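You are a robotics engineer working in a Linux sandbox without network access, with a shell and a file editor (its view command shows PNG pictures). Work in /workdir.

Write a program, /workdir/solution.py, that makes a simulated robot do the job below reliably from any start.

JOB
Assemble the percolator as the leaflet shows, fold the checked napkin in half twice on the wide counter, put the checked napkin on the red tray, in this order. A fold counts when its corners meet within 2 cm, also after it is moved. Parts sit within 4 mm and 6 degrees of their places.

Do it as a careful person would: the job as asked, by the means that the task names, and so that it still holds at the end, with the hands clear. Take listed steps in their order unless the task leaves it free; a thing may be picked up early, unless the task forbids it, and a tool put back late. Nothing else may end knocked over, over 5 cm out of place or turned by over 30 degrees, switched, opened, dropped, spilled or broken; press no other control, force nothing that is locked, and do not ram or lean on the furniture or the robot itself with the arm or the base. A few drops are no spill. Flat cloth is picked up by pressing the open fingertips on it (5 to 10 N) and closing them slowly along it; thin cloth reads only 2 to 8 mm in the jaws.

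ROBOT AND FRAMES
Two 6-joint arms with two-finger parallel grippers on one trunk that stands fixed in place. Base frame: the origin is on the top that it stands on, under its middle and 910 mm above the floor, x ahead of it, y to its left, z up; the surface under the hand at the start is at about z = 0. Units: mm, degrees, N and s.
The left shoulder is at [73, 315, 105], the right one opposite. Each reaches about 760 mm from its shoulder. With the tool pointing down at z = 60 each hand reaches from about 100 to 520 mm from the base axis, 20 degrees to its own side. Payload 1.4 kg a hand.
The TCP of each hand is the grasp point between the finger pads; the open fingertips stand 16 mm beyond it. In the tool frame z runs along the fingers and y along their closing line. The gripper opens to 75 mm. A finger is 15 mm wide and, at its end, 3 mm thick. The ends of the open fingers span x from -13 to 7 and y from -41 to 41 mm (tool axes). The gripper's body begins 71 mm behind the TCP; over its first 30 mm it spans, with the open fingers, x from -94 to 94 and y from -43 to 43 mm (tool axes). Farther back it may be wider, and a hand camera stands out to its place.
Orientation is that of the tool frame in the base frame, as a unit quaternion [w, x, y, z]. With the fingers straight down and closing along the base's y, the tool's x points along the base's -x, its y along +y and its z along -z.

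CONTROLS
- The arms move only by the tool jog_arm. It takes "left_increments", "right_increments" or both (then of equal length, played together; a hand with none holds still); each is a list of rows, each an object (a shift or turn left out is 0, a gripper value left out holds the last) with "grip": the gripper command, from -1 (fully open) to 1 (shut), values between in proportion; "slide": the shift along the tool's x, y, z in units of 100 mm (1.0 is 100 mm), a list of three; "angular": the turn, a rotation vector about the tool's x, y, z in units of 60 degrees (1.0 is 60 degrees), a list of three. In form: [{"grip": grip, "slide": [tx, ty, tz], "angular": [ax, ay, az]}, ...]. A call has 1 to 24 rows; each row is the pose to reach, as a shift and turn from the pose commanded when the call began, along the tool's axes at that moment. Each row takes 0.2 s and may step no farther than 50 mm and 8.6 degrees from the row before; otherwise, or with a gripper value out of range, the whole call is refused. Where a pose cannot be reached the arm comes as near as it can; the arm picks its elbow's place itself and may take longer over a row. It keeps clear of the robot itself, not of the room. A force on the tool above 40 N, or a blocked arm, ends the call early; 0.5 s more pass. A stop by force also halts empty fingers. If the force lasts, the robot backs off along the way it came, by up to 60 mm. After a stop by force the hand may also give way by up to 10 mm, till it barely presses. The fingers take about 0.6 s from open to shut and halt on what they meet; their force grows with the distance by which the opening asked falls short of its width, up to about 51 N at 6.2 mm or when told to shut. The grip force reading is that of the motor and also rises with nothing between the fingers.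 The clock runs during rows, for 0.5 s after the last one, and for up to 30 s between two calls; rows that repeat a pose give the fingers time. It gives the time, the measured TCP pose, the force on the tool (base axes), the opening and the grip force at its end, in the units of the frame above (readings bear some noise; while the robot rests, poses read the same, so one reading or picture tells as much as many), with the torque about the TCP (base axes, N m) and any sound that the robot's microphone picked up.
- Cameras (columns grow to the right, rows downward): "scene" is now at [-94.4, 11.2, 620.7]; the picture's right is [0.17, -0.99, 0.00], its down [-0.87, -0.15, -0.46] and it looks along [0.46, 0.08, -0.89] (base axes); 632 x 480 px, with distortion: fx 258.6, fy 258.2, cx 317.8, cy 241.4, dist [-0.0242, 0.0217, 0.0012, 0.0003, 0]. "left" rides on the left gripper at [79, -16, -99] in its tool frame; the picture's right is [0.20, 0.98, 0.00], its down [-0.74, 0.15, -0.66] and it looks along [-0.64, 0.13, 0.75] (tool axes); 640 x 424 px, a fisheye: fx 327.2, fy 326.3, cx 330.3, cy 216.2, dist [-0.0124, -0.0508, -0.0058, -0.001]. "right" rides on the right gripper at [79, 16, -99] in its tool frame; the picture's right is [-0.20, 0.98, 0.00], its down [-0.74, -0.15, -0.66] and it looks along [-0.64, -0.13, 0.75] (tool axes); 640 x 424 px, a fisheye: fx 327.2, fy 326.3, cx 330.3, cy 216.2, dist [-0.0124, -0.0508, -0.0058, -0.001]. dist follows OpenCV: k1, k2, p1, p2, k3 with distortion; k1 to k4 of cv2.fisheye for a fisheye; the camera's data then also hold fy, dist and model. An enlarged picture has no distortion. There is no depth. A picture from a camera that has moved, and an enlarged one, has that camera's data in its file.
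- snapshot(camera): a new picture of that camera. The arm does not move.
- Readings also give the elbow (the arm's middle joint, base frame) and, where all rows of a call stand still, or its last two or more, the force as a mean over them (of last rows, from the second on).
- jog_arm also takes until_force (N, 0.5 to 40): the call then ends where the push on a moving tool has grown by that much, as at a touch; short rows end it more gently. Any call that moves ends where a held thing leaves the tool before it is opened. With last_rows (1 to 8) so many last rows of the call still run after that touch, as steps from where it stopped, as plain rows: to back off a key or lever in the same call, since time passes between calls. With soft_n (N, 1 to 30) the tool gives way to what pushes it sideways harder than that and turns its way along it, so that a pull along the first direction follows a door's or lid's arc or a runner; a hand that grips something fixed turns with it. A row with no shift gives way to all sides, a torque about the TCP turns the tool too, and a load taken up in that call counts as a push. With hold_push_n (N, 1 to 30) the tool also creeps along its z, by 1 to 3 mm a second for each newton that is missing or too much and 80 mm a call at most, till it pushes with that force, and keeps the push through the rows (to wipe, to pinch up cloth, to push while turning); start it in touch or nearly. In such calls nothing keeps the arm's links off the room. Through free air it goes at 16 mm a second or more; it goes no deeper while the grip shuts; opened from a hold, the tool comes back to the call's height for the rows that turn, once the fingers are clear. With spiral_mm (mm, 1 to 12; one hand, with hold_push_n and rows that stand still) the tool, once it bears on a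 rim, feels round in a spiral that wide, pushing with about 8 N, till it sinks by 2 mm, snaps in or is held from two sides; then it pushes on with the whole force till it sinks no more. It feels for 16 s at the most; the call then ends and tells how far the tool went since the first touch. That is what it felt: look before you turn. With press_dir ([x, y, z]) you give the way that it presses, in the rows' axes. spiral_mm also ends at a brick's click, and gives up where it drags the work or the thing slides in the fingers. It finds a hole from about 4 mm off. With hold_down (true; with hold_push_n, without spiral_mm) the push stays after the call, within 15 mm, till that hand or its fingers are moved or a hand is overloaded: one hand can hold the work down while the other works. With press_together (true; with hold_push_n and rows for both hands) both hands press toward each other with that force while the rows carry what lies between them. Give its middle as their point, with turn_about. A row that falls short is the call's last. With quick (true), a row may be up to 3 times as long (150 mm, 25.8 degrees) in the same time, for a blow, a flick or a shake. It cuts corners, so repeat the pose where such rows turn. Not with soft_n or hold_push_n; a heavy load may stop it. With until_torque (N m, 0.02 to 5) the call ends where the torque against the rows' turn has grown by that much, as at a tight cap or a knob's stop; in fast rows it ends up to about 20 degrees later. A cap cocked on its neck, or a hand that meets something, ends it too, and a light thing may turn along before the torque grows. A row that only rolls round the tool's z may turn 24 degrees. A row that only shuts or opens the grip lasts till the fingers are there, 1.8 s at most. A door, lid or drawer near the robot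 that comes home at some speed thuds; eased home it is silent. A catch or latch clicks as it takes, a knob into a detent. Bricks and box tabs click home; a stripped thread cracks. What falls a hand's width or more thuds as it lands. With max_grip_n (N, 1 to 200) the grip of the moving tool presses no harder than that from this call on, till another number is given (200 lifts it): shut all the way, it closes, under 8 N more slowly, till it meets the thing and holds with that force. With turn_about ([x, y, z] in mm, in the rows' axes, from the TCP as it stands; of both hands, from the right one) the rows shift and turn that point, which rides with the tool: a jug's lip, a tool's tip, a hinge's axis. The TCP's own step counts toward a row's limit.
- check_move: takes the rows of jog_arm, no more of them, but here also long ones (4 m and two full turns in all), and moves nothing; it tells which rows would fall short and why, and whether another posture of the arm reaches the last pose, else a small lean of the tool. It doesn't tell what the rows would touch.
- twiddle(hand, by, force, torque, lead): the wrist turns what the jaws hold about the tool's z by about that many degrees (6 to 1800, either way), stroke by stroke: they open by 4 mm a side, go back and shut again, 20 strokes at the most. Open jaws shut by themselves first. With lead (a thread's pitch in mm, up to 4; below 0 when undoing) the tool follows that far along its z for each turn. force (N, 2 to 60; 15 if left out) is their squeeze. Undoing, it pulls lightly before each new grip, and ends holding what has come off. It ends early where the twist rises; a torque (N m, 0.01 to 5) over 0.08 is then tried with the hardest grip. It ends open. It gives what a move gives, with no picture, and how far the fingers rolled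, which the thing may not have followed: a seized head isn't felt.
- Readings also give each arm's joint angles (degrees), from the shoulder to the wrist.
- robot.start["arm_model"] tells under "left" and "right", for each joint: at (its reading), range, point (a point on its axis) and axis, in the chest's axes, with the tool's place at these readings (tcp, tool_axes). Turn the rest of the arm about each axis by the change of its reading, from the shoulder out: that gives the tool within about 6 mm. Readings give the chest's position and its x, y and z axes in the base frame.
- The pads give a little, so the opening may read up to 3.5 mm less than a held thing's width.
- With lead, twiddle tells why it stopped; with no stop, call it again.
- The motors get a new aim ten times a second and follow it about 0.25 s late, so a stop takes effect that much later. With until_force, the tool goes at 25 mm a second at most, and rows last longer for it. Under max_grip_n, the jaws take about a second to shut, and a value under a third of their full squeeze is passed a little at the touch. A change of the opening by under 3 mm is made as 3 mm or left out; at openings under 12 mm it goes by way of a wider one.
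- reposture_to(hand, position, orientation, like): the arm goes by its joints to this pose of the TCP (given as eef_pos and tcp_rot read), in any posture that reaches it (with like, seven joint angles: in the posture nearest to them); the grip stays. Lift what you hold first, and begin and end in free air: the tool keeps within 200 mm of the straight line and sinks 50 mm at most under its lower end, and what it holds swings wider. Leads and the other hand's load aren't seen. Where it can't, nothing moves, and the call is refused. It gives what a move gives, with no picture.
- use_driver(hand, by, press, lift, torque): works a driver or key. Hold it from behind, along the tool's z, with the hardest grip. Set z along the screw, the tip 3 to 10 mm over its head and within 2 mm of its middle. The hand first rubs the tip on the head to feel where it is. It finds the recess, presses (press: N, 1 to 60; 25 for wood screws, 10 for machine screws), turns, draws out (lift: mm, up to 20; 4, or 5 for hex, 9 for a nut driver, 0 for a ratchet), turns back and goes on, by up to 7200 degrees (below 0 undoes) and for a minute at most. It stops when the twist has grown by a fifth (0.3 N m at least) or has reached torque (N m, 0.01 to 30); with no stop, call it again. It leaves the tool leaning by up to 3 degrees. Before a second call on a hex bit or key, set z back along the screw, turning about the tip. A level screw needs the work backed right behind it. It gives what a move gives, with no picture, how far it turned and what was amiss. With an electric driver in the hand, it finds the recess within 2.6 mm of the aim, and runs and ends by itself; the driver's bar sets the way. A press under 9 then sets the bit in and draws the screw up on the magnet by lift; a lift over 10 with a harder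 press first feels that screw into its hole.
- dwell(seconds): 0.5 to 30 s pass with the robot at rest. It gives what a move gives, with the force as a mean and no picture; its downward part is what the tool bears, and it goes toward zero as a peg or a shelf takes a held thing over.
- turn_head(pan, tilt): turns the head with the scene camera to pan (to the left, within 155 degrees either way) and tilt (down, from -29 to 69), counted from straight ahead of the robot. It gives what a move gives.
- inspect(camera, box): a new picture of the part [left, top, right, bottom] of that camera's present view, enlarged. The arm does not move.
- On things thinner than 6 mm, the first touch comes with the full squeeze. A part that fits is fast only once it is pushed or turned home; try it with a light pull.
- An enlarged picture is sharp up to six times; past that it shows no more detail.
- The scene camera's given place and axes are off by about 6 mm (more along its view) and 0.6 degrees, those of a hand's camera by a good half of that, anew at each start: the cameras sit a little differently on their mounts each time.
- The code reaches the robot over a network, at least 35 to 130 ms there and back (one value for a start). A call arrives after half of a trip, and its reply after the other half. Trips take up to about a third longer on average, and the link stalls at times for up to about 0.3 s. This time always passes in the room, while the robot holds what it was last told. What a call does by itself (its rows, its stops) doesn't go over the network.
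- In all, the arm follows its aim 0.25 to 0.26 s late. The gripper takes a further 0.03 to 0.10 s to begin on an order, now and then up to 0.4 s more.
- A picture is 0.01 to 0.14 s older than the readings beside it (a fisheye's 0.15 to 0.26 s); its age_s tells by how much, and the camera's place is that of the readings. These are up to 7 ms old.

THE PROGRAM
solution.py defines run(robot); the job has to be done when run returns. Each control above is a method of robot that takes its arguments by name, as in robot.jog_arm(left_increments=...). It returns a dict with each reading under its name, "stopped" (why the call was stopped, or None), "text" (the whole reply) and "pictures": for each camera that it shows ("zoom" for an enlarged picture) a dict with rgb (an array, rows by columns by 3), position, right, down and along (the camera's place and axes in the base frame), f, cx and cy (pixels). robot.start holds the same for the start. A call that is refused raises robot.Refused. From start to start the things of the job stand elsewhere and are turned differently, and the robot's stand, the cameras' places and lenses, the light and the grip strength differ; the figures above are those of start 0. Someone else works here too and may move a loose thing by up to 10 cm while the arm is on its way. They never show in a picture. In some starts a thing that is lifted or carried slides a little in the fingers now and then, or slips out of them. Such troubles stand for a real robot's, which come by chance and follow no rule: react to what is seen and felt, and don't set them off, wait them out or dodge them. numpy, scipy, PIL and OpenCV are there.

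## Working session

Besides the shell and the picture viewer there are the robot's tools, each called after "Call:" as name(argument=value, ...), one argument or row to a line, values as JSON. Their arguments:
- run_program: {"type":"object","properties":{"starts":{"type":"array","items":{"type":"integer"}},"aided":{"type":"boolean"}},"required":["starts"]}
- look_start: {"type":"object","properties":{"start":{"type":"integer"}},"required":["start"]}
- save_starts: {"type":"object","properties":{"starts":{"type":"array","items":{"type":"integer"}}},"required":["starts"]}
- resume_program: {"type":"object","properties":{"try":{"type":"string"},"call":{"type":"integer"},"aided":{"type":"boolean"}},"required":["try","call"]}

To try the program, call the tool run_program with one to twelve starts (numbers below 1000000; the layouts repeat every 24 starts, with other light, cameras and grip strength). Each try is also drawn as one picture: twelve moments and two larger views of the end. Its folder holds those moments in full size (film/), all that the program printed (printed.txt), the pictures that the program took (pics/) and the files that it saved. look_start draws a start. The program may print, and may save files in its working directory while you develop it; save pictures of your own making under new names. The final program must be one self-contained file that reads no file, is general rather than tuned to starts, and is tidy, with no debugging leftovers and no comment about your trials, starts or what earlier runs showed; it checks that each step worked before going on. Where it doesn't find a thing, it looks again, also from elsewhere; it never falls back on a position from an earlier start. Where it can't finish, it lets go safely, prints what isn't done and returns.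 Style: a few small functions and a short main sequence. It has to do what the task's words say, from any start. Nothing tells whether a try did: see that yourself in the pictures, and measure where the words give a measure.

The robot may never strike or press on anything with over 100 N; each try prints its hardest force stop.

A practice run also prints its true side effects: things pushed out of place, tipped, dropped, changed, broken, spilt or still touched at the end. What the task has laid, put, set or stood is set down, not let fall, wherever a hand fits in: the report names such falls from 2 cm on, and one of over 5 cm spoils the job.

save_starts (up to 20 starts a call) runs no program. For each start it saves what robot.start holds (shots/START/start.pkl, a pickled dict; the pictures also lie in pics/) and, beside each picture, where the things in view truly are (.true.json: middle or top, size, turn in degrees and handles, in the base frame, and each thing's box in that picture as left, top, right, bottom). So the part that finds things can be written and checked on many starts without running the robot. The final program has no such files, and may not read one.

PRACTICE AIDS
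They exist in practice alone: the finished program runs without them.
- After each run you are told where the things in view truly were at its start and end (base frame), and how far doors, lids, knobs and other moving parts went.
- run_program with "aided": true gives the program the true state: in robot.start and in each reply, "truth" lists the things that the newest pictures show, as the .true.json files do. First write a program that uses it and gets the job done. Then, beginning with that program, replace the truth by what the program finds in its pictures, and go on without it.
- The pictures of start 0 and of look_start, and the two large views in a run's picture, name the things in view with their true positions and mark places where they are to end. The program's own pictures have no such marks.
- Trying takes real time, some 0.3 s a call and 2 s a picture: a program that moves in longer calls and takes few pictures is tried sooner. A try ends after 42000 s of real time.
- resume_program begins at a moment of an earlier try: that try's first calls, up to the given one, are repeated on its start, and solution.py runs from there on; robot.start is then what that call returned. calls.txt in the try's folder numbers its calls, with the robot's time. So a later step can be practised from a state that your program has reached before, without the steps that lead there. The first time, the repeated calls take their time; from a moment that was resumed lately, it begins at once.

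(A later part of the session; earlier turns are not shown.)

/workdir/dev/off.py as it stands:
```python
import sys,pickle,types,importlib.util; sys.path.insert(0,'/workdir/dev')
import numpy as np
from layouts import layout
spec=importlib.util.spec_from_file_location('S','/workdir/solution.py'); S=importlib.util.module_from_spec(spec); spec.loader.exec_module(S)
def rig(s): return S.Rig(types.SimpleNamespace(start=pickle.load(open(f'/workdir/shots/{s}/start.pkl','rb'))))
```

```bash
cd /workdir && wc -l dev/src/*.py && cat dev/src/g_delivery.py dev/src/z_main.py
```

```text
  191 dev/src/a_geometry.py
  255 dev/src/b_robot.py
  167 dev/src/c_parts.py
  229 dev/src/d_assembly.py
  100 dev/src/e_cloth_vision.py
  201 dev/src/f_folding.py
  125 dev/src/g_delivery.py
   38 dev/src/z_main.py
 1306 total
# ---------------------------------------------------------------- the way to the tray

HALF = 90  # half the side of the twice folded napkin
POSES = np.stack(np.meshgrid(np.arange(100, 500, 10), np.arange(-340, 300, 10), np.arange(20, 230, 6), indexing='ij'), -1)
STEPS = lattice(*[(-1, 0, 1)] * 3).astype(int)


def square_room(poses, posts):
    """The room between the posts and the folded napkin at the poses (x, y, heading)."""
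    room = np.inf
    for place, radius, _ in posts:
        d = (place[0] - poses[..., 0] + 1j * (place[1] - poses[..., 1])) * np.exp(-1j * np.radians(poses[..., 2]))
        dx, dy = np.abs(d.real) - HALF, np.abs(d.imag) - HALF
        room = np.minimum(room, np.hypot(np.maximum(dx, 0), np.maximum(dy, 0)) + np.minimum(np.maximum(dx, dy), 0) - radius)
    return room


def tightness(room):
    return 1 + (np.maximum(25 - room, 0) / 8) ** 2


def pull_cost(poses, tray, posts, base):
    """How bad it is to pull the napkin straight ahead from these poses on to the tray."""
    angle, places = np.radians(poses[..., 2]), poses * FLAT
    ways = np.stack([np.cos(angle), np.sin(angle), 0 * angle], -1)
    ahead, aside = np.sum((tray[:3, 3] - places) * ways, -1), np.cross(ways, tray[:3, 3] - places)[..., 2]
    rooms = [square_room(poses + ways * ahead[..., None] * f, posts) for f in np.linspace(0, 1, 10)]
    cramped = np.maximum(195 - norm(places + ways * HALF / 2 - base), 0) + np.maximum(15 - off_tray(tray, places + ways * (HALF + 20)), 0)
    return 2 * np.abs(ahead) / 10 * np.mean(tightness(np.array(rooms)), 0) + (aside / 8) ** 2 + cramped + 1e3 * (ahead < 0)


def plan_lane(pose, tray, posts, base):
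    """The poses (x, y, heading) through which the napkin slides to where it is best pulled on to the tray."""
    square = lattice(*[np.linspace(-TRAY_HALF, TRAY_HALF, 9)] * 2, [0])
    rim = [(p, -10, 0) for p in apply(tray, square[np.abs(square).max(1) == TRAY_HALF])]
    costs, stop = tightness(square_room(POSES, posts + rim)), pull_cost(POSES, tray, posts, base)
    to_go, lengths = stop, 0.5 * norm(STEPS)
    for _ in range(90):
        to_go = np.minimum(stop, costs + grey_erosion(to_go, structure=-lengths.reshape(3, 3, 3), mode='nearest'))
    index, path = np.unravel_index(norm(POSES - pose).argmin(), stop.shape), [pose]
    while to_go[index] < stop[index] - 4 * (len(path) == 1):
        options = np.clip(index + STEPS, 0, np.array(stop.shape) - 1)
        index = tuple(options[np.argmin(to_go[tuple(options.T)] + lengths)])
        path.append(POSES[index])
    return uniform_filter1d(np.array(path + path[-1:] * 2, float), 5, axis=0, mode='nearest') if path[1:] else []


class Delivery:
    """Takes the folded napkin to the tray. It stays lying all the way, as its layers would slip if it hung."""

    def __init__(self, napkin):
        self.rig, self.napkin = napkin.rig, napkin
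        self.heading, self.tray = 180, None  # the way that the second crease faces

    def look(self, near):
        """Find the napkin, and which of its sides is the second crease."""
        self.napkin.look(near)
        self.heading += (heading(self.napkin.forward) - self.heading + 45) % 90 - 45

    def stage(self):
        """Slide the napkin round the pot, crease first, till it lies before the tray."""
        rig, napkin = self.rig, self.napkin
        posts = [napkin.posts[0], (MAST, 30, 0), napkin.posts[-1]]
        posts += [(arm.base + [0, y, 0], 50 - abs(y) / 4, 0) for arm in rig.arms for y in (-65, 0, 65)]
        for _ in range(10):
            pose = at_height(napkin.middle, self.heading)
            path = plan_lane(pose, self.tray, posts, rig.left.base)
            if len(path) < 5:
                return
            arm = rig.right if pose[1] < -120 else rig.left
            reach = np.maximum(norm((path - pose) * FLAT) / 170, (path[:, 1] + 170) / 100 * (arm is rig.right))
            path = path[np.maximum.accumulate(reach) < 1]
            say('lane', pose.round(), path[-1].round(), square_room(path, posts).min())  # dbg
            napkin.slide(arm, napkin.middle, [motion(napkin.middle, (step - pose) * FLAT, step[2] - pose[2]) for step in path])
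            self.heading += 0.85 * (path[-1, 2] - pose[2])
            self.look(path[-1] * FLAT)
        raise Trouble('the napkin does not get to the tray')

    def pull(self):
        """Pin the napkin behind its crease, roll the crease up against that finger, and draw it over the tray's rim."""
        rig, napkin, arm, way = self.rig, self.napkin, self.rig.left, towards(self.heading)
        pin = napkin.edge(napkin.middle, way) - way * 42
        move = (self.tray[:3, 3] - napkin.middle) * FLAT
        napkin.approach(arm, pin + way * OPENING / 2, self.heading + np.array([-90, 90]),
                        [rigid(p=way * d + UP * 35) for d in (-30, 50, 130)], OPENING)
        close(arm, 'g')  # dbg
        rows = [jog_row(inv(arm.pose) @ shift(arm.pose, way * (max(width, 8) - OPENING) / 2), width)
                for width in (*range(OPENING, 12, -4), 0, 0, 0)]
        try:
            rig.jog({arm: rows}, hold_push_n=PRESS, press_dir=downward(arm))
        except Trouble:
            rig.jaws(arm, 0, 0)
        say('rolled', arm.width); close(arm, 'g')  # dbg
        if arm.width > 1:
            held = arm.pose
            rig.go({arm: shift(held, UP * 40)}, step=10)
            moves = [way * (move @ way) * f for f in (0.1, 0.3, 0.5, 0.7)] + [move]
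            rig.go({arm: [arm.raised(shift(held, d), 35) for d in moves]}, step=8)
            rig.go({arm: arm.raised(shift(held, move), TRAY_FLOOR + 10)}, step=8)
            shot(rig, 'x'); close(arm, 'g')  # dbg
        rig.jaws(arm, 20, 40, 60)
        rig.rise(arm, 200)
        self.look(self.tray[:3, 3] * FLAT)

    def tidy(self):
        """Slide the napkin clear of the tray's rim."""
        napkin = self.napkin
        for _ in range(3):
            say('tidy', off_tray(self.tray, napkin.rim).max())  # dbg
            if off_tray(self.tray, napkin.rim).max() < -12:
                return
            move = (self.tray[:3, 3] - napkin.middle) * FLAT
            angle = (heading(self.tray[:3, 0]) - self.heading + 45) % 90 - 45
            napkin.slide(self.rig.left, at_height(napkin.middle, TRAY_FLOOR),
                         [motion(napkin.middle, move * f, angle * f) for f in np.linspace(0.2, 1, 5)])
            self.look(self.tray[:3, 3] * FLAT)

    def run(self):
        self.look(self.napkin.middle)
        self.tray = find_tray(self.rig.scene((110, 620), (90, 640), (0, 20)))
        self.stage()
        self.pull()
        self.tidy()


# ---------------------------------------------------------------- the job

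def warm_up(rig):
    """Learn the left arm's errors from two looks at the napkin."""
    arm = rig.left
    for hand in rig.arms:
        rig.rise(hand, 200)
    reference = overview(rig, COUNTER)
    poses = [tips_at(p, arm.bearing(p) + roll, 10) for p, roll in (([300, -60, 0], 15), ([330, -20, 0], -15))]
    rig.go({arm: arm.swing(arm.raised(poses[0], 260))}, width=75)
    for T in poses:
        rig.go({arm: arm.raised(T, 170)})
        if not arm.mount.any():
            arm.find_mount()
        calibrate(arm, reference)
    rig.rise(arm, 250)


def run(robot):
    robot = Log(robot)  # dbg
    rig = Rig(robot)
    napkin = Napkin(rig)
    folding = Folding(napkin)
    try:
        warm_up(rig)
        Assembly(rig).run()
        keep(rig)  # dbg
        napkin.look()
        napkin.posts = obstacles(rig)
        folding.fold(23, 3)
        napkin.look()
        folding.turn()
        folding.fold(33, -5)
        napkin.look()
        keep(rig)  # dbg
        Delivery(napkin).run()
    except Trouble as trouble:
        QUIET[0] = 0; say('FAILED', trouble)
```

```bash
cd /workdir && cat dev/src/f_folding.py && cat /tmp/ln.py
```

```text
# ---------------------------------------------------------------- handling the napkin

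PRESS, OPENING = 9, 60  # the force of the fingertips on the cloth, and the opening that a pinch begins with
LEVEL = -1.5  # the tilt at which both fingers bear alike once they press
LANDING = 275  # x of the fingertips when they have laid a fold down
ON_CLOTH = lattice(range(-30, 46, 5), [LEVEL], range(-24, 25, 12))
IN_AIR = lattice(range(-30, 51, 10), range(0, 51, 10), [0])


def slanted(arm, p, forward, lean, tilt, skew):
    """The pose with the tips at p that closes along `forward`, leans towards the other hand and tilts forward."""
    return tilted(tips_at(p, heading(forward) - 90 * arm.sign + skew, lean), forward, tilt)


def plan_hands(points, forward, wishes, stances, posts):
    """For both hands, the stances (lean, tilt, skew) nearest to the wished ones that leave them room; and that room."""
    rooms, bodies, costs = [], [], []
    for arm, p in points.items():
        room, body = zip(*(arm.clearance(slanted(arm, p, forward, *stance), posts) for stance in stances))
        rooms.append(np.array(room))
        bodies.append(np.array(body))
        costs.append(np.sum(((stances - wishes[arm]) / [20, 15, 12]) ** 2, 1) + 0.5 * np.maximum(15 - rooms[-1], 0))
    a, b = bodies[0][:, None, :, None], bodies[1][:, None]
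    apart = np.min(norm(a[..., :3] - b[..., :3]) - a[..., 3] - b[..., 3], (2, 3)) - 40
    i, j = np.unravel_index(np.argmin(costs[0][:, None] + costs[1] + 0.5 * np.maximum(30 - apart, 0)), apart.shape)
    return dict(zip(points, stances[[i, j]])), min(rooms[0][i], rooms[1][j], apart[i, j])


def motion(centre, move, angle):
    """A level motion that turns things about the centre and shifts them."""
    return rigid(about_z(angle), centre + move) @ rigid(p=-centre)


class Napkin:
    """Where the napkin lies, and the ways of sliding it."""

    def __init__(self, rig):
        self.rig = rig
        self.posts = self.seen = self.rim = self.corners = None

    def look(self, near=None):
        """Find the napkin, on the counter's right part or near a given place, and what stands round it."""
        self.seen = overview(self.rig, COUNTER if near is None else plane(near - 200, near + 200, 1, 2))
        self.rim = silhouette(self.seen)
        self.corners = corners_of(self.rim)
        self.C = report(self)  # dbg

    @property
    def middle(self):
        return self.corners.mean(0)

    @property
    def forward(self):
        near_left, near_right, far_right, far_left = self.corners
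        return unit(far_left - near_left + far_right - near_right)

    @property
    def sides(self):
        """The napkin's lengths away from the robot and across."""
        edges = norm(self.corners - np.roll(self.corners, 1, 0))
        return np.array([edges[::2].mean(), edges[1::2].mean()])

    def edge(self, p, way):
        """The point where the napkin ends, going that way from p."""
        offsets = self.rim - p
        reach = offsets[np.abs(offsets @ np.cross(way, UP)) < 25] @ way
        return p + way * np.median(reach[reach > 0])

    def check(self, arms, sigma):
        if not all(calibrate(arm, self.seen, sigma) for arm in arms):
            raise Trouble('the napkin is not where it was seen')

    def approach(self, arm, p, yaws, motions, width):
        """Press the open fingers on the cloth at p, in the pose that leaves the hand most room during the motions."""
        rig, poses = self.rig, [tips_at(p, yaw, lean) for yaw in yaws for lean in (0, -15, 15, -30, 30)]
        rooms = [min(arm.clearance(M @ T, self.posts)[0] for M in [rigid(p=UP * 30), *motions]) for T in poses]
        best = np.argmax(np.minimum(rooms, 20) - [60 * T[2, 2] - 0.02 * arm.solve(T)[1] for T in poses])
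        say('  approach', arm.side, p[:2], yaws[best // 5], best % 5, rooms[best])  # dbg
        if rooms[best] < -10:
            raise Trouble('there is no room for the hand')
        rig.go({arm: arm.swing(arm.raised(poses[best], 210))}, width=width)
        rig.go({arm: arm.raised(poses[best], 110)})
        self.check([arm], 3)
        rig.go({arm: arm.raised(poses[best], 55)}, step=25)
        rig.settle({arm: shift(poses[best], UP * 22)}, 2, step=25)
        rig.push(arm, PRESS, 10)

    def slide(self, arm, p, motions):
        """Press on the cloth at p and take it through the motions; its layers keep their places on each other."""
        self.approach(arm, p, np.arange(0, 360, 15), [np.eye(4), *motions[::-3]], 75)
        self.rig.go({arm: [M @ arm.pose for M in motions]}, 12, 5, hold_push_n=PRESS, press_dir=downward(arm))
        self.rig.go({arm: shift(arm.pose, UP * 45)}, step=15)
        self.rig.rise(arm, 200)


class Folding:
    """Folds the napkin by pinching it up along its middle with both hands and laying it down doubled."""

    def __init__(self, napkin):
        self.rig, self.napkin = napkin.rig, napkin

    def grips(self, inset, ahead):
        """The points near the middle of the left and right edge at which the hands pinch."""
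        napkin = self.napkin
        across = unit([1, -1, -1, 1] @ napkin.corners)
        middle = napkin.middle + napkin.forward * ahead
        return {arm: napkin.edge(middle, across * arm.sign) - across * arm.sign * inset for arm in self.rig.arms}

    def route(self, grips, forward, stances, steps):
        """The hands' poses at each step (ahead, height, tilt) from the grip points, each planned from the one before."""
        paths = {arm: [] for arm in grips}
        for ahead, height, tilt in steps:
            points = {arm: p + forward * ahead + UP * height for arm, p in grips.items()}
            wishes = {arm: (stances[arm][0], tilt, 0) for arm in grips}
            stances, room = plan_hands(points, forward, wishes, IN_AIR, self.napkin.posts)
            if room < 8: say('  tight', ahead, height, *stances.values(), room)  # dbg
            for arm in grips:
                paths[arm].append(slanted(arm, points[arm], forward, *stances[arm]))
        return paths

    def descend(self, grips, stances):
        """Bring the open hands just over the grip points, checking on the way that they see the napkin where it was."""
        rig, forward = self.rig, self.napkin.forward
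        paths = self.route(grips, forward, stances, [(0, 80, 0), (0, 130, 0), (0, 240, 30)])
        low = {arm: slanted(arm, grips[arm], forward, *stances[arm]) for arm in grips}
        rig.go({arm: arm.swing(path[2]) for arm, path in paths.items()}, width=75)
        rig.go({arm: path[1] for arm, path in paths.items()})
        for arm in grips:
            if not arm.mount.any():
                arm.find_mount()
        self.napkin.check(grips, 0.5)
        rig.go({arm: [paths[arm][0], shift(low[arm], UP * 30)] for arm in grips}, step=25, width=OPENING)
        self.napkin.check(grips, 0.5)
        rig.settle({arm: shift(T, UP * 10) for arm, T in low.items()}, 1.2, step=25)
        return low

    def squeeze(self, arms):
        """Press the fingertips on the cloth and shut them slowly along it."""
        widest = int(max(arm.width for arm in arms))
        widths = [widest, widest, *range(widest - 4, 12, -4), 0, 0, 0]
        self.rig.jog({arm: [jog_row(np.eye(4), min(width, arm.width, 75)) for width in widths] for arm in arms},
                     hold_push_n=PRESS, press_dir=downward(*arms))

    def pinch(self, low):
        """Pinch the cloth up; a hand that stays empty tries again a little farther from the edge."""
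        rig, empty = self.rig, list(low)
        for retry in range(1, 4):
            for arm in empty:
                rig.push(arm, PRESS, 5, hold_down=True)
            attempt(self.squeeze, empty, tries=4)
            say('pinch', *[arm.width for arm in low])  # dbg
            empty = [arm for arm in low if arm.width < 1]
            if not empty:
                return
            for arm in empty:
                inward = unit((self.napkin.middle - arm.tip) * FLAT)
                rig.go({arm: shift(low[arm], UP * 35)}, step=15)
                rig.settle({arm: shift(low[arm], UP * 10 + inward * 10 * retry)}, width=OPENING - 10)
        raise Trouble('the fingers catch no cloth')

    def landing(self):
        """The place between the pot and the microwave where a fold is laid down."""
        pot, (wall, radius, _) = self.napkin.posts[0][0], self.napkin.posts[-1]
        return np.array([LANDING, min((pot[1] - 44 + wall[1] + radius) / 2, -150), 0])

    def fold(self, inset, ahead):
        rig, napkin = self.rig, self.napkin
        grips, forward, hang = self.grips(inset, ahead), napkin.forward, napkin.sides[0] / 2 - OPENING / 2 + 10
        stances, room = plan_hands(grips, forward, dict.fromkeys(grips, (0, LEVEL, 0)), ON_CLOTH, napkin.posts)
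        say('stances', *stances.values(), room)  # dbg
        low = self.descend(grips, stances)
        self.pinch(low)
        [close(a, 'p') for a in grips]; shot(rig, 'x'); napkin.C is None or say('feed', ((nap(rig)[0] - napkin.C) @ forward).round())  # dbg
        rig.go({arm: shift(T, UP * 35) for arm, T in low.items()}, step=15)
        rig.go(self.route(grips, forward, stances, [(0, 70, 10), (0, 110, 25), (0, hang + 20, 40)]), step=15)
        half = norm(np.subtract(*grips.values())) / 2
        ends = {arm: self.landing() + [0, arm.sign * half, 0] for arm in grips}
        way = [(hang + 45, hang + 20, 40), (hang + 5, hang - 12, 40), (hang - 35, hang - 40, 40), (10, 20, 45), (0, 13, 45)]
        paths = self.route(ends, towards(0), dict.fromkeys(grips, (0,)), way)
        rig.go({arm: path[0] for arm, path in paths.items()}, step=15)
        shot(rig, 'up')  # dbg
        rig.go({arm: path[1:] for arm, path in paths.items()}, step=15)
        rig.jog({arm: [jog_row(np.eye(4), arm.width + 16)] * 2 for arm in grips})
        back = {arm: arm.pose @ rigid(p=(0, 0, -40)) for arm in grips}
        rig.go({arm: [T, shift(T, [40, 0, 120])] for arm, T in back.items()}, step=20)

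    def turn(self):
        """Turn the doubled napkin to the left till its long sides point away from the robot."""
        napkin = self.napkin
        for _ in range(5):
            length, width = napkin.sides
            angle, move = 90 * (length < width) - heading(napkin.forward), self.landing() + [45, 0, 0] - napkin.middle
            say('turn', angle, move)  # dbg
            if abs(angle) < 8 and norm(move) < 40:
                return
            napkin.slide(self.rig.right, napkin.middle,
                         [motion(napkin.middle, move * f, angle * f) for f in np.linspace(0.1, 1, 10)])
            napkin.look()
        raise Trouble('the napkin does not turn')


import sys,time; sys.path.insert(0,'/workdir/dev')
from off import *
import cv2
ims=[]
for s in range(24):
    l=layout(s); r=rig(s); tray=S.rigid(S.about_z(l['tyaw']),np.r_[l['tray'][:2],4]); pot=l['pot']
    posts=[(pot,44,118),(S.MAST,30,0),(np.array([330,-5450.,0]),5000,300)]+[(a.base+[0,y,0],50-abs(y)/4,0) for a in r.arms for y in(-65,0,65)]
    t=time.time(); path=S.plan_lane(np.array([345,-200,180.]),tray,posts,r.left.base); e=path[-1]; u=S.towards(e[2]); d=tray[:3,3]-e*S.FLAT
    pull=np.array([e+u*(d@u)*f for f in np.linspace(0,1,12)])
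    print(s,len(path),e.round(),round(S.square_room(path,posts).min()),'pull',round(d@u),round(np.cross(u,d)[2]),round(S.square_room(pull,posts).min()),round(time.time()-t,1),end=' | ')
    im=np.full((200,260,3),255,np.uint8); P=lambda p:(int(160-p[1]*.3),int(190-p[0]*.3))
    def box(c,a,yaw,col): cv2.polylines(im,[np.array([P(c*S.FLAT+a*1.414*S.towards(yaw+45+90*k)) for k in range(4)])],True,col,1)
    box(tray[:3,3],130,l['tyaw'],(0,0,255))
    for p,rr,_ in posts[:2]+posts[3:]: cv2.circle(im,P(p),int(rr*.3),(90,90,90),-1)
    for q in path[::6]: box(q,90,q[2],(0,200,200))
    box(e,90,e[2],(0,150,0)); box(pull[-1],90,e[2],(255,0,0)); ims.append(im)
cv2.imwrite('/workdir/pics/m.png',np.vstack([np.hstack(ims[i:i+6]) for i in range(0,24,6)]))
```

```bash
cd /workdir && cat dev/src/a_geometry.py dev/src/b_robot.py
```

```text
"""Assemble the percolator, fold the checked napkin twice and lay it on the red tray."""
import os, pickle  # dbg
import re
from collections import namedtuple

import cv2
import numpy as np
from scipy.ndimage import grey_erosion, uniform_filter1d
from scipy.spatial.transform import Rotation

UP = np.array([0.0, 0.0, 1.0])
FLAT = np.array([1.0, 1.0, 0.0])


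class Trouble(Exception):
    """A step went wrong in a way that may be worth another attempt."""


def attempt(step, *arguments, tries):
    """Do a step, beginning it anew after trouble."""
    for left in reversed(range(tries)):
        try:
            return step(*arguments)
        except Trouble as trouble:
            say('TROUBLE', step.__name__, trouble)  # dbg
            if not left:
                raise
            print(f'Trying again: {trouble}')


QUIET = [0]  # dbg
def say(*a):  # dbg
    with np.printoptions(precision=1, suppress=True, linewidth=200), open('asm.txt' if QUIET[0] else 'out.txt', 'a') as f:  # dbg
        print(' '.join(' '.join(f'{x:.2f}' if isinstance(x, (float, np.floating)) else str(x) for x in a).split()), file=f)  # dbg
# ---------------------------------------------------------------- geometry

def rigid(R=np.eye(3), p=(0, 0, 0)):
    T = np.eye(4)
    T[:3, :3], T[:3, 3] = R, p
    return T


def inv(T):
    return rigid(T[:3, :3].T, -T[:3, :3].T @ T[:3, 3])


def apply(T, points):
    return np.asarray(points, float) @ T[:3, :3].T + T[:3, 3]


def rotvec(v):
    return Rotation.from_rotvec(v).as_matrix()


def turn_of(R):
    return Rotation.from_matrix(R).as_rotvec()


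def about_z(degrees):
    return rotvec(UP * np.radians(degrees))


def norm(v):
    return np.linalg.norm(v, axis=-1)


def unit(v):
    return np.asarray(v, float) / np.linalg.norm(v)


def heading(v):
    return np.degrees(np.arctan2(v[1], v[0]))


def towards(degrees):
    return about_z(degrees)[:, 0]


def at_height(p, z):
    return np.array([p[0], p[1], z], float)


def shift(T, d):
    return rigid(T[:3, :3], T[:3, 3] + d)


def gap(A, B):
    """Shift and turn (base axes) that lead from pose A to pose B."""
    return np.r_[B[:3, 3] - A[:3, 3], turn_of(B[:3, :3] @ A[:3, :3].T)]


def nudge(T, d):
    return rigid(rotvec(d[3:]) @ T[:3, :3], T[:3, 3] + d[:3])


def line(A, B, step):
    d = gap(A, B)
    n = int(norm(d[:3]) / step) + 1
    return [nudge(A, d * (i + 1) / n) for i in range(n)]


def circle(centre, radius, n=24):
    a = np.linspace(0, 2 * np.pi, n, endpoint=False)
    return np.asarray(centre, float) + radius * np.c_[np.cos(a), np.sin(a), 0 * a]


def lattice(*axes):
    return np.array(np.meshgrid(*axes, indexing='ij'), float).reshape(len(axes), -1).T


def plane(lo, hi, z, res):
    x, y = np.meshgrid(np.arange(lo[0], hi[0], res), np.arange(lo[1], hi[1], res), indexing='ij')
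    return np.dstack([x, y, 0 * x + z])


TIP = np.array([-3.0, 0.0, 16.0])  # between the fingertips, in the tool frame


def tips_at(p, yaw, lean=0):
    """Tool pose with the fingertips at p, pointing down but leaning towards yaw."""
    R = Rotation.from_euler('ZY', [yaw, 180 - lean], degrees=True).as_matrix()
    return rigid(R, np.asarray(p, float) - R @ TIP)


def tilted(T, way, degrees):
    """The tool pose T, turned about its fingertips so that it points more that way."""
    R = rotvec(np.cross(way, UP) * np.radians(degrees)) @ T[:3, :3]
    return rigid(R, apply(T, TIP) - R @ TIP)


# ---------------------------------------------------------------- pictures

def sample(image, uv):
    """The image's values at the pixels uv; NaN outside it."""
    uv = np.asarray(uv, np.float32)
    return cv2.remap(image, uv[..., 0], uv[..., 1], cv2.INTER_LINEAR,
                     borderMode=cv2.BORDER_CONSTANT, borderValue=(np.nan,) * 4)


def blur(image, sigma):
    return cv2.GaussianBlur(image.astype(np.float32), (0, 0), sigma)


class View:
    """A picture with its camera, and a mask of what is hidden by the hand or its load."""

    def __init__(self, picture):
        self.rgb = picture['rgb'].astype(np.float32)
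        self.hidden = np.zeros(self.rgb.shape[:2], np.uint8)
        self.f = np.array([picture['f'], picture.get('fy', picture['f'])])
        self.centre = np.array([picture['cx'], picture['cy']])
        self.model, self.k = picture.get('model'), picture.get('dist')
        axes = np.array([picture['right'], picture['down'], picture['along']]).T
        self.pose = rigid(Rotation.from_matrix(axes).as_matrix(), picture['position'])

    @property
    def eye(self):
        return self.pose[:3, 3]

    def pixels(self, points):
        c, k = (np.asarray(points, float) - self.eye) @ self.pose[:3, :3], self.k
        if self.model == 'fisheye':
            r = np.hypot(c[..., 0], c[..., 1]) + 1e-9
            t = np.arctan2(r, c[..., 2])
            xy = c[..., :2] * (t * np.polyval([*k[::-1], 1], np.minimum(t, 1.3) ** 2) / r)[..., None]
        else:
            xy = c[..., :2] / np.maximum(c[..., 2:], 1e-3)
            if self.model == 'radial':
                r2 = np.sum(xy * xy, -1, keepdims=True)
                p = np.array([k[3], k[2]])
                xy = xy * (np.polyval([k[4], k[1], k[0], 1], r2) + 2 * (xy @ p)[..., None]) + p * r2
        return xy * self.f + self.centre

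    def box(self, points):
        """The part of the picture that holds these points."""
        uv, size = self.pixels(points), np.array(self.rgb.shape[1::-1])
        lo = np.clip(uv.min(0), 0, size - 60)
        return [int(u) for u in (*lo, *np.clip(uv.max(0), lo + 60, size))]

    def hide(self, points):
        hull = cv2.convexHull(np.clip(self.pixels(points), -3000, 3000).astype(np.int32))
        cv2.fillConvexPoly(self.hidden, hull, 1)

    def top_down(self, grid):
        """The colours at the points of a level grid; NaN where they aren't seen."""
        image = sample(np.where(self.hidden[..., None] > 0, np.float32('nan'), self.rgb), self.pixels(grid))
        d = grid - self.eye
        image[(-d[..., 2] < 0.25 * norm(d)) | (d @ self.pose[:3, 2] < 0.45 * norm(d))] = np.nan
        return image


# ---------------------------------------------------------------- the robot

JOINTS = [0, 1, 3, 4, 5, 6]  # the joints that move
DRIFT = np.diag(np.r_[np.full(6, np.radians(0.15)), 2, 2, 2] ** 2)
FINGER = np.array([(x, y, z) for z, xs, ys in ((17.5, (7, -9), (-1, 3.5)), (-45, (8, -60), (-1.5, 20)))
                   for x in xs for y in ys])
FINGER_OUTLINES = [  # (y, z) of the open fingers' edges as the left camera sees them against the tool's plane x = 0
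    np.array([(-53.9, -23.2), (-46.9, -4.7), (-44.4, 10.3), (-42.4, 23.3), (-40.9, 24.1),
              (-39.4, 23.3), (-36.7, 10.3), (-34.9, -4.7), (-33.7, -23.2)]),
    np.array([(27, -23.2), (30.7, -4.7), (35, 11.5), (41, 22.8), (43.2, 24.8),
              (44.7, 23.5), (46.7, 11.5), (49.7, -4.7), (57, -21.2)])]
HAND_BALLS = np.array([(-15, 22, -25, 24), (-15, -22, -25, 24), (-25, 30, -85, 30), (-25, -30, -85, 30),
                       (-44, 0, -125, 42), (30, 0, -120, 15), (80, 0, -114, 32)], float)


def read_pose(reply, side):
    w, x, y, z = reply[side + '_tcp_rot']
    return rigid(Rotation.from_quat([x, y, z, w]).as_matrix(), reply[side + '_eef_pos'])


class Arm:
    """One arm. Its true pose is the read one with joint offsets and a shift that are learnt from pictures."""

    def __init__(self, rig, side):
        start = rig.robot.start
        model, chest = start['arm_model'][side], np.array(start['chest position'])
        self.rig, self.side, self.sign = rig, side, 1 if side == 'left' else -1
        self.zero, self.limits = np.radians(model['at'])[JOINTS], np.radians(model['range'])[JOINTS]
        self.points = np.array(model['point'])[JOINTS] + chest
        self.axes = np.array([unit(model['axis'][j]) for j in JOINTS])
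        self.tool = rigid(Rotation.from_matrix(np.array(model['tool_axes']).T).as_matrix(), model['tcp'] + chest)
        self.base = self.points[0] * FLAT
        self.lens = View(start['pictures'][side])
        self.camera = inv(read_pose(start, side)) @ self.lens.pose
        self.offsets, self.bias, self.mount = np.zeros(6), np.zeros(3), np.zeros(3)
        self.cov = np.diag(np.r_[np.radians([1.5, 2, 2, 4, 3, 4]), 8, 8, 3] ** 2)

    def chain(self, q):
        """The tool's pose, its Jacobian and the joints' places at the angles q."""
        T, axes, points = np.eye(4), [], []
        for axis, point, angle in zip(self.axes, self.points, q - self.zero):
            axes.append(T[:3, :3] @ axis)
            points.append(apply(T, point))
            R = rotvec(axis * angle)
            T = T @ rigid(R, point - R @ point)
        T = T @ self.tool
        return T, np.c_[np.cross(axes, T[:3, 3] - points), axes].T, np.array(points)

    def invert(self, T, q):
        weight = np.array([1, 1, 1, 200, 200, 200])
        for _ in range(40):
            now, J, _ = self.chain(q)
            e, J = gap(now, T) * weight, J * weight[:, None]
            if np.abs(e).max() < 0.05:
                break
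            dq = np.linalg.solve(J.T @ J + 25 * np.eye(6), J.T @ e)
            q = q + dq * min(1, 0.4 / np.abs(dq).max())
        return q, np.abs(e).max() < 0.5

    def solve(self, T):
        """The joint readings for the true pose T, and the degrees they have to spare."""
        q, found = self.invert(shift(T, -self.bias), np.radians([self.bearing(T[:3, 3]), 25, 80, 70, 90, 0]))
        q = q - self.offsets
        return q, np.degrees(min(*(q - self.limits[:, 0]), *(self.limits[:, 1] - q))) if found else -99

    def update(self, reply):
        self.read, self.width = read_pose(reply, self.side), reply[self.side + '_width']
        self.q = self.invert(self.read, np.radians(reply[self.side + '_joint angles'])[JOINTS])[0]

    @property
    def pose(self):
        return shift(self.chain(self.q + self.offsets)[0], self.bias)

    @property
    def tip(self):
        return apply(self.pose, TIP)

    def bearing(self, p):
        return heading(p - self.base)

    def raised(self, T, z):
        """The pose T with its tips at the height z, leaning outward by as much more as the joints need."""
        p = at_height(apply(T, TIP), z)
        for angle in np.arange(0, 90, 2):
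            pose = tilted(shift(T, p - apply(T, TIP)), towards(self.bearing(p)), angle)
            if self.solve(pose)[1] > 3:
                return pose
        raise Trouble(f'the {self.side} hand cannot reach {np.round(p)}')

    def swing(self, goal):
        """A path to the goal that curves round the arm's base."""
        ends = [(self.bearing(T[:3, 3]), norm((T[:3, 3] - self.base)[:2]), T[2, 3]) for T in (self.pose, goal)]
        first, last = (about_z(-end[0]) @ T[:3, :3] for end, T in zip(ends, (self.pose, goal)))
        turn = turn_of(last @ first.T)
        return [rigid(about_z(a) @ rotvec(turn * i / 4) @ first, self.base + r * towards(a) + UP * z)
                for i, (a, r, z) in enumerate(np.linspace(*ends, 5))][1:]

    def clearance(self, T, posts=()):
        """The room (mm) between the hand at T and its own arm or the posts (place, radius, top), and the hand as balls."""
        q, spare = self.solve(T)
        shoulder, elbow, *wrist = self.chain(q)[2][1:5]
        balls, radii = np.vstack([apply(T, HAND_BALLS[:, :3]), wrist]), np.r_[HAND_BALLS[:, 3], 45, 42]
        link = elbow - shoulder
        along = np.clip((balls - shoulder) @ link / (link @ link), 0, 1)
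        room = [norm(balls - shoulder - along[:, None] * link) - 36]
        for place, radius, top in (*posts, (self.base, 58, 150)):
            room.append(np.hypot(np.maximum(norm((balls - place)[:, :2]) - radius, 0), np.maximum(balls[:, 2] - top, 0)))
        return np.min(room - radii) if spare > 2 else spare - 100, np.c_[balls, radii]

    def sensitivity(self, p):
        """How the place and turn of the hand at the point p depend on the offsets and the shift."""
        T, J, _ = self.chain(self.q + self.offsets)
        J[:3] += np.cross(J[3:].T, p - T[:3, 3]).T
        return np.c_[J, np.eye(6, 3)]

    def learn(self, p, error, sigma):
        """Kalman update with the seen error of the hand's place and turn at the point p."""
        H, cov = self.sensitivity(p), self.cov + DRIFT
        gain = cov @ H.T @ np.linalg.inv(H @ cov @ H.T + np.diag(sigma) ** 2)
        step = gain @ error
        self.offsets, self.bias, self.cov = self.offsets + step[:6], self.bias + step[6:], cov - gain @ H @ cov

    def learn_height(self, p, z, sigma):
        self.learn(p, [0, 0, z - p[2], 0, 0, 0], [99, 99, sigma, 1, 1, 1])

    def look(self, points=None):
        """A picture of the hand's camera, enlarged on the points if there are any."""
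        robot = self.rig.robot
        self.lens.pose = self.pose @ shift(self.camera, self.mount)
        if points is None:
            view = View(robot.snapshot(camera=self.side)['pictures'][self.side])
        else:
            view = View(robot.inspect(camera=self.side, box=self.lens.box(points))['pictures']['zoom'])
        view.pose = self.pose @ shift(inv(self.read) @ view.pose, self.mount)
        for sign in (-1, 1):
            view.hide(apply(self.pose, (FINGER + [0, self.width / 2, 0]) * [1, sign, 1]))
        return view

    def find_mount(self):
        """Work out where the camera sits from where it shows the fully open fingers."""
        view, mirror = self.look(), np.array([1, self.sign, 1])
        grid = np.roll(plane((-75, -45), (75, 40), 0, 0.25), 1, -1) * mirror
        image = np.sqrt(np.nan_to_num(sample(view.rgb, view.pixels(apply(self.pose, grid)))))
        gy, gz = np.gradient(cv2.GaussianBlur(image, (0, 0), 1.5), axis=(0, 1))
        eye, rows, values = apply(inv(self.pose), view.eye), [], []
        for outline in FINGER_OUTLINES:
            score = 0
            for a, b in zip(outline, outline[1:]):
                t = unit(b - a)
                edge = np.sqrt(norm(gy * t[1] - gz * t[0])) - 0.5 * np.sqrt(norm(gy * t[0] + gz * t[1]))
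                for i, j in np.round((np.linspace(a, b, 10)[1:-1] + [75, 45]) * 4).astype(int):
                    score = score + edge[i - 48:i + 49, j - 48:j + 49]
            seen = np.array(np.unravel_index(cv2.GaussianBlur(score, (0, 0), 1).argmax(), score.shape)) / 4 - 12
            ray = unit(np.r_[0, outline[4] + seen] * mirror - eye)
            rows.append(np.eye(3) - np.outer(ray, ray))
            values.append(rows[-1] @ (np.r_[0, outline[4]] * mirror - eye))
        A, b = np.vstack(rows), np.concatenate(values)
        move = np.linalg.solve(A.T @ A + 0.0025 * np.eye(3), A.T @ b)
        say('mount', self.side, move, np.abs(A @ move - b).max())  # dbg
        if np.abs(A @ move - b).max() > 0.8:
            return False
        self.mount = self.mount + move
        return True


class Rig:
    """Both arms and the scene camera."""

    def __init__(self, robot):
        self.robot, self.clicked = robot, False
        self.arms = self.left, self.right = Arm(self, 'left'), Arm(self, 'right')
        self.lens = View(robot.start['pictures']['scene'])
        for arm in self.arms:
            arm.update(robot.start)

    def jog(self, rows, **options):
        try:
            reply = self.robot.jog_arm(**{arm.side + '_increments': r for arm, r in rows.items()}, **options)
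        except self.robot.Refused as refusal:
            say('REFUSED', str(refusal)[:200])  # dbg
            raise Trouble(str(refusal))
        for arm in self.arms:
            arm.update(reply)
        self.clicked |= bool(re.search('^heard.*(snap|click)', reply['text'], re.MULTILINE))
        notes = [l[:230] for l in reply['text'].split('\n') if 'reach' in l or 'leant' in l or l.startswith('heard')]  # dbg
        if reply['stopped'] or notes: say('NOTE', str(reply['stopped'])[:130], notes)  # dbg
        if reply['stopped']:
            raise Trouble(reply['stopped'])

    def go(self, paths, step=40, turn=8, width=None, **options):
        """Lead the arms together through their true poses, by at most `step` mm and `turn` degrees a row."""
        arms = list(paths)
        origin = now = [arm.read for arm in arms]
        rows = []
        for goals in zip(*(path if isinstance(path, list) else [path] for path in paths.values())):
            gaps = np.array([gap(T, arm.chain(arm.solve(goal)[0])[0]) for arm, T, goal in zip(arms, now, goals)])
            n = int(max(*norm(gaps[:, :3]) / step, *np.degrees(norm(gaps[:, 3:])) / turn)) + 1
            rows += [[nudge(T, d * (i + 1) / n) for T, d in zip(now, gaps)] for i in range(n)]
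            now = rows[-1]
        for i in range(0, len(rows), 24):
            batch = rows[i:i + 24]
            self.jog({arm: [jog_row(inv(origin[k]) @ row[k], width) for row in batch] for k, arm in enumerate(arms)},
                     **options)
            origin = batch[-1]

    def settle(self, goals, tolerance=1.5, **options):
        """Go to the goals, and make up for what the soft joints fall short by."""
        self.go(goals, **options)
        for _ in range(2):
            short = {arm: T for arm, T in goals.items()
                     if norm(gap(arm.pose, T) * [1, 1, 1, 100, 100, 100]) > tolerance}
            if short:
                self.go(short)

    def jaws(self, arm, *widths):
        self.jog({arm: [jog_row(np.eye(4), width) for width in widths]})

    def push(self, arm, force, rows, **options):
        """Press straight down with that force for so many rows."""
        self.jog({arm: [jog_row(np.eye(4), None)] * rows}, hold_push_n=force, press_dir=downward(arm), **options)

    def touch(self, arm, z, force=3, rows=5):
        """Lower the fingertips on to a surface at the height z, and learn the hand's height from it."""
        self.push(arm, force, rows)
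        corners = apply(arm.pose, lattice((-8, 6), (-arm.width / 2, arm.width / 2), [16]))
        say('  touch', arm.side, corners[:, 2].min() - z)  # dbg
        arm.learn_height(corners[corners[:, 2].argmin()], z, 0.3)

    def rise(self, arm, z):
        """Take the hand straight up to the height z, leaning it as far as that needs."""
        if arm.tip[2] < z:
            self.go({arm: [arm.raised(arm.pose, h) for h in np.linspace(arm.tip[2], z, 4)[1:]]}, step=25)

    def park(self):
        """Hold the hands high, out of the scene camera's way."""
        goals = {arm: tips_at(arm.base + [280, 0, 375], 0, 70) for arm in self.arms}
        self.go({arm: arm.swing(T) for arm, T in goals.items() if norm(gap(arm.pose, T)[:3]) > 30}, step=45)

    def scene(self, xs, ys, zs=(0,)):
        """An enlarged picture of the scene camera that holds this region."""
        return View(self.robot.inspect(camera='scene', box=self.lens.box(lattice(xs, ys, zs)))['pictures']['zoom'])


def downward(*arms):
    """The way down in the tools' axes."""
    return unit(-sum(arm.pose[2, :3] for arm in arms)).tolist()


def jog_row(T, width):
    row = {'slide': (T[:3, 3] / 100).tolist(), 'angular': (np.degrees(turn_of(T[:3, :3])) / 60).tolist()}
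    if width is not None:
        row['grip'] = float(1 - 2 * width / 75)
    return row
```

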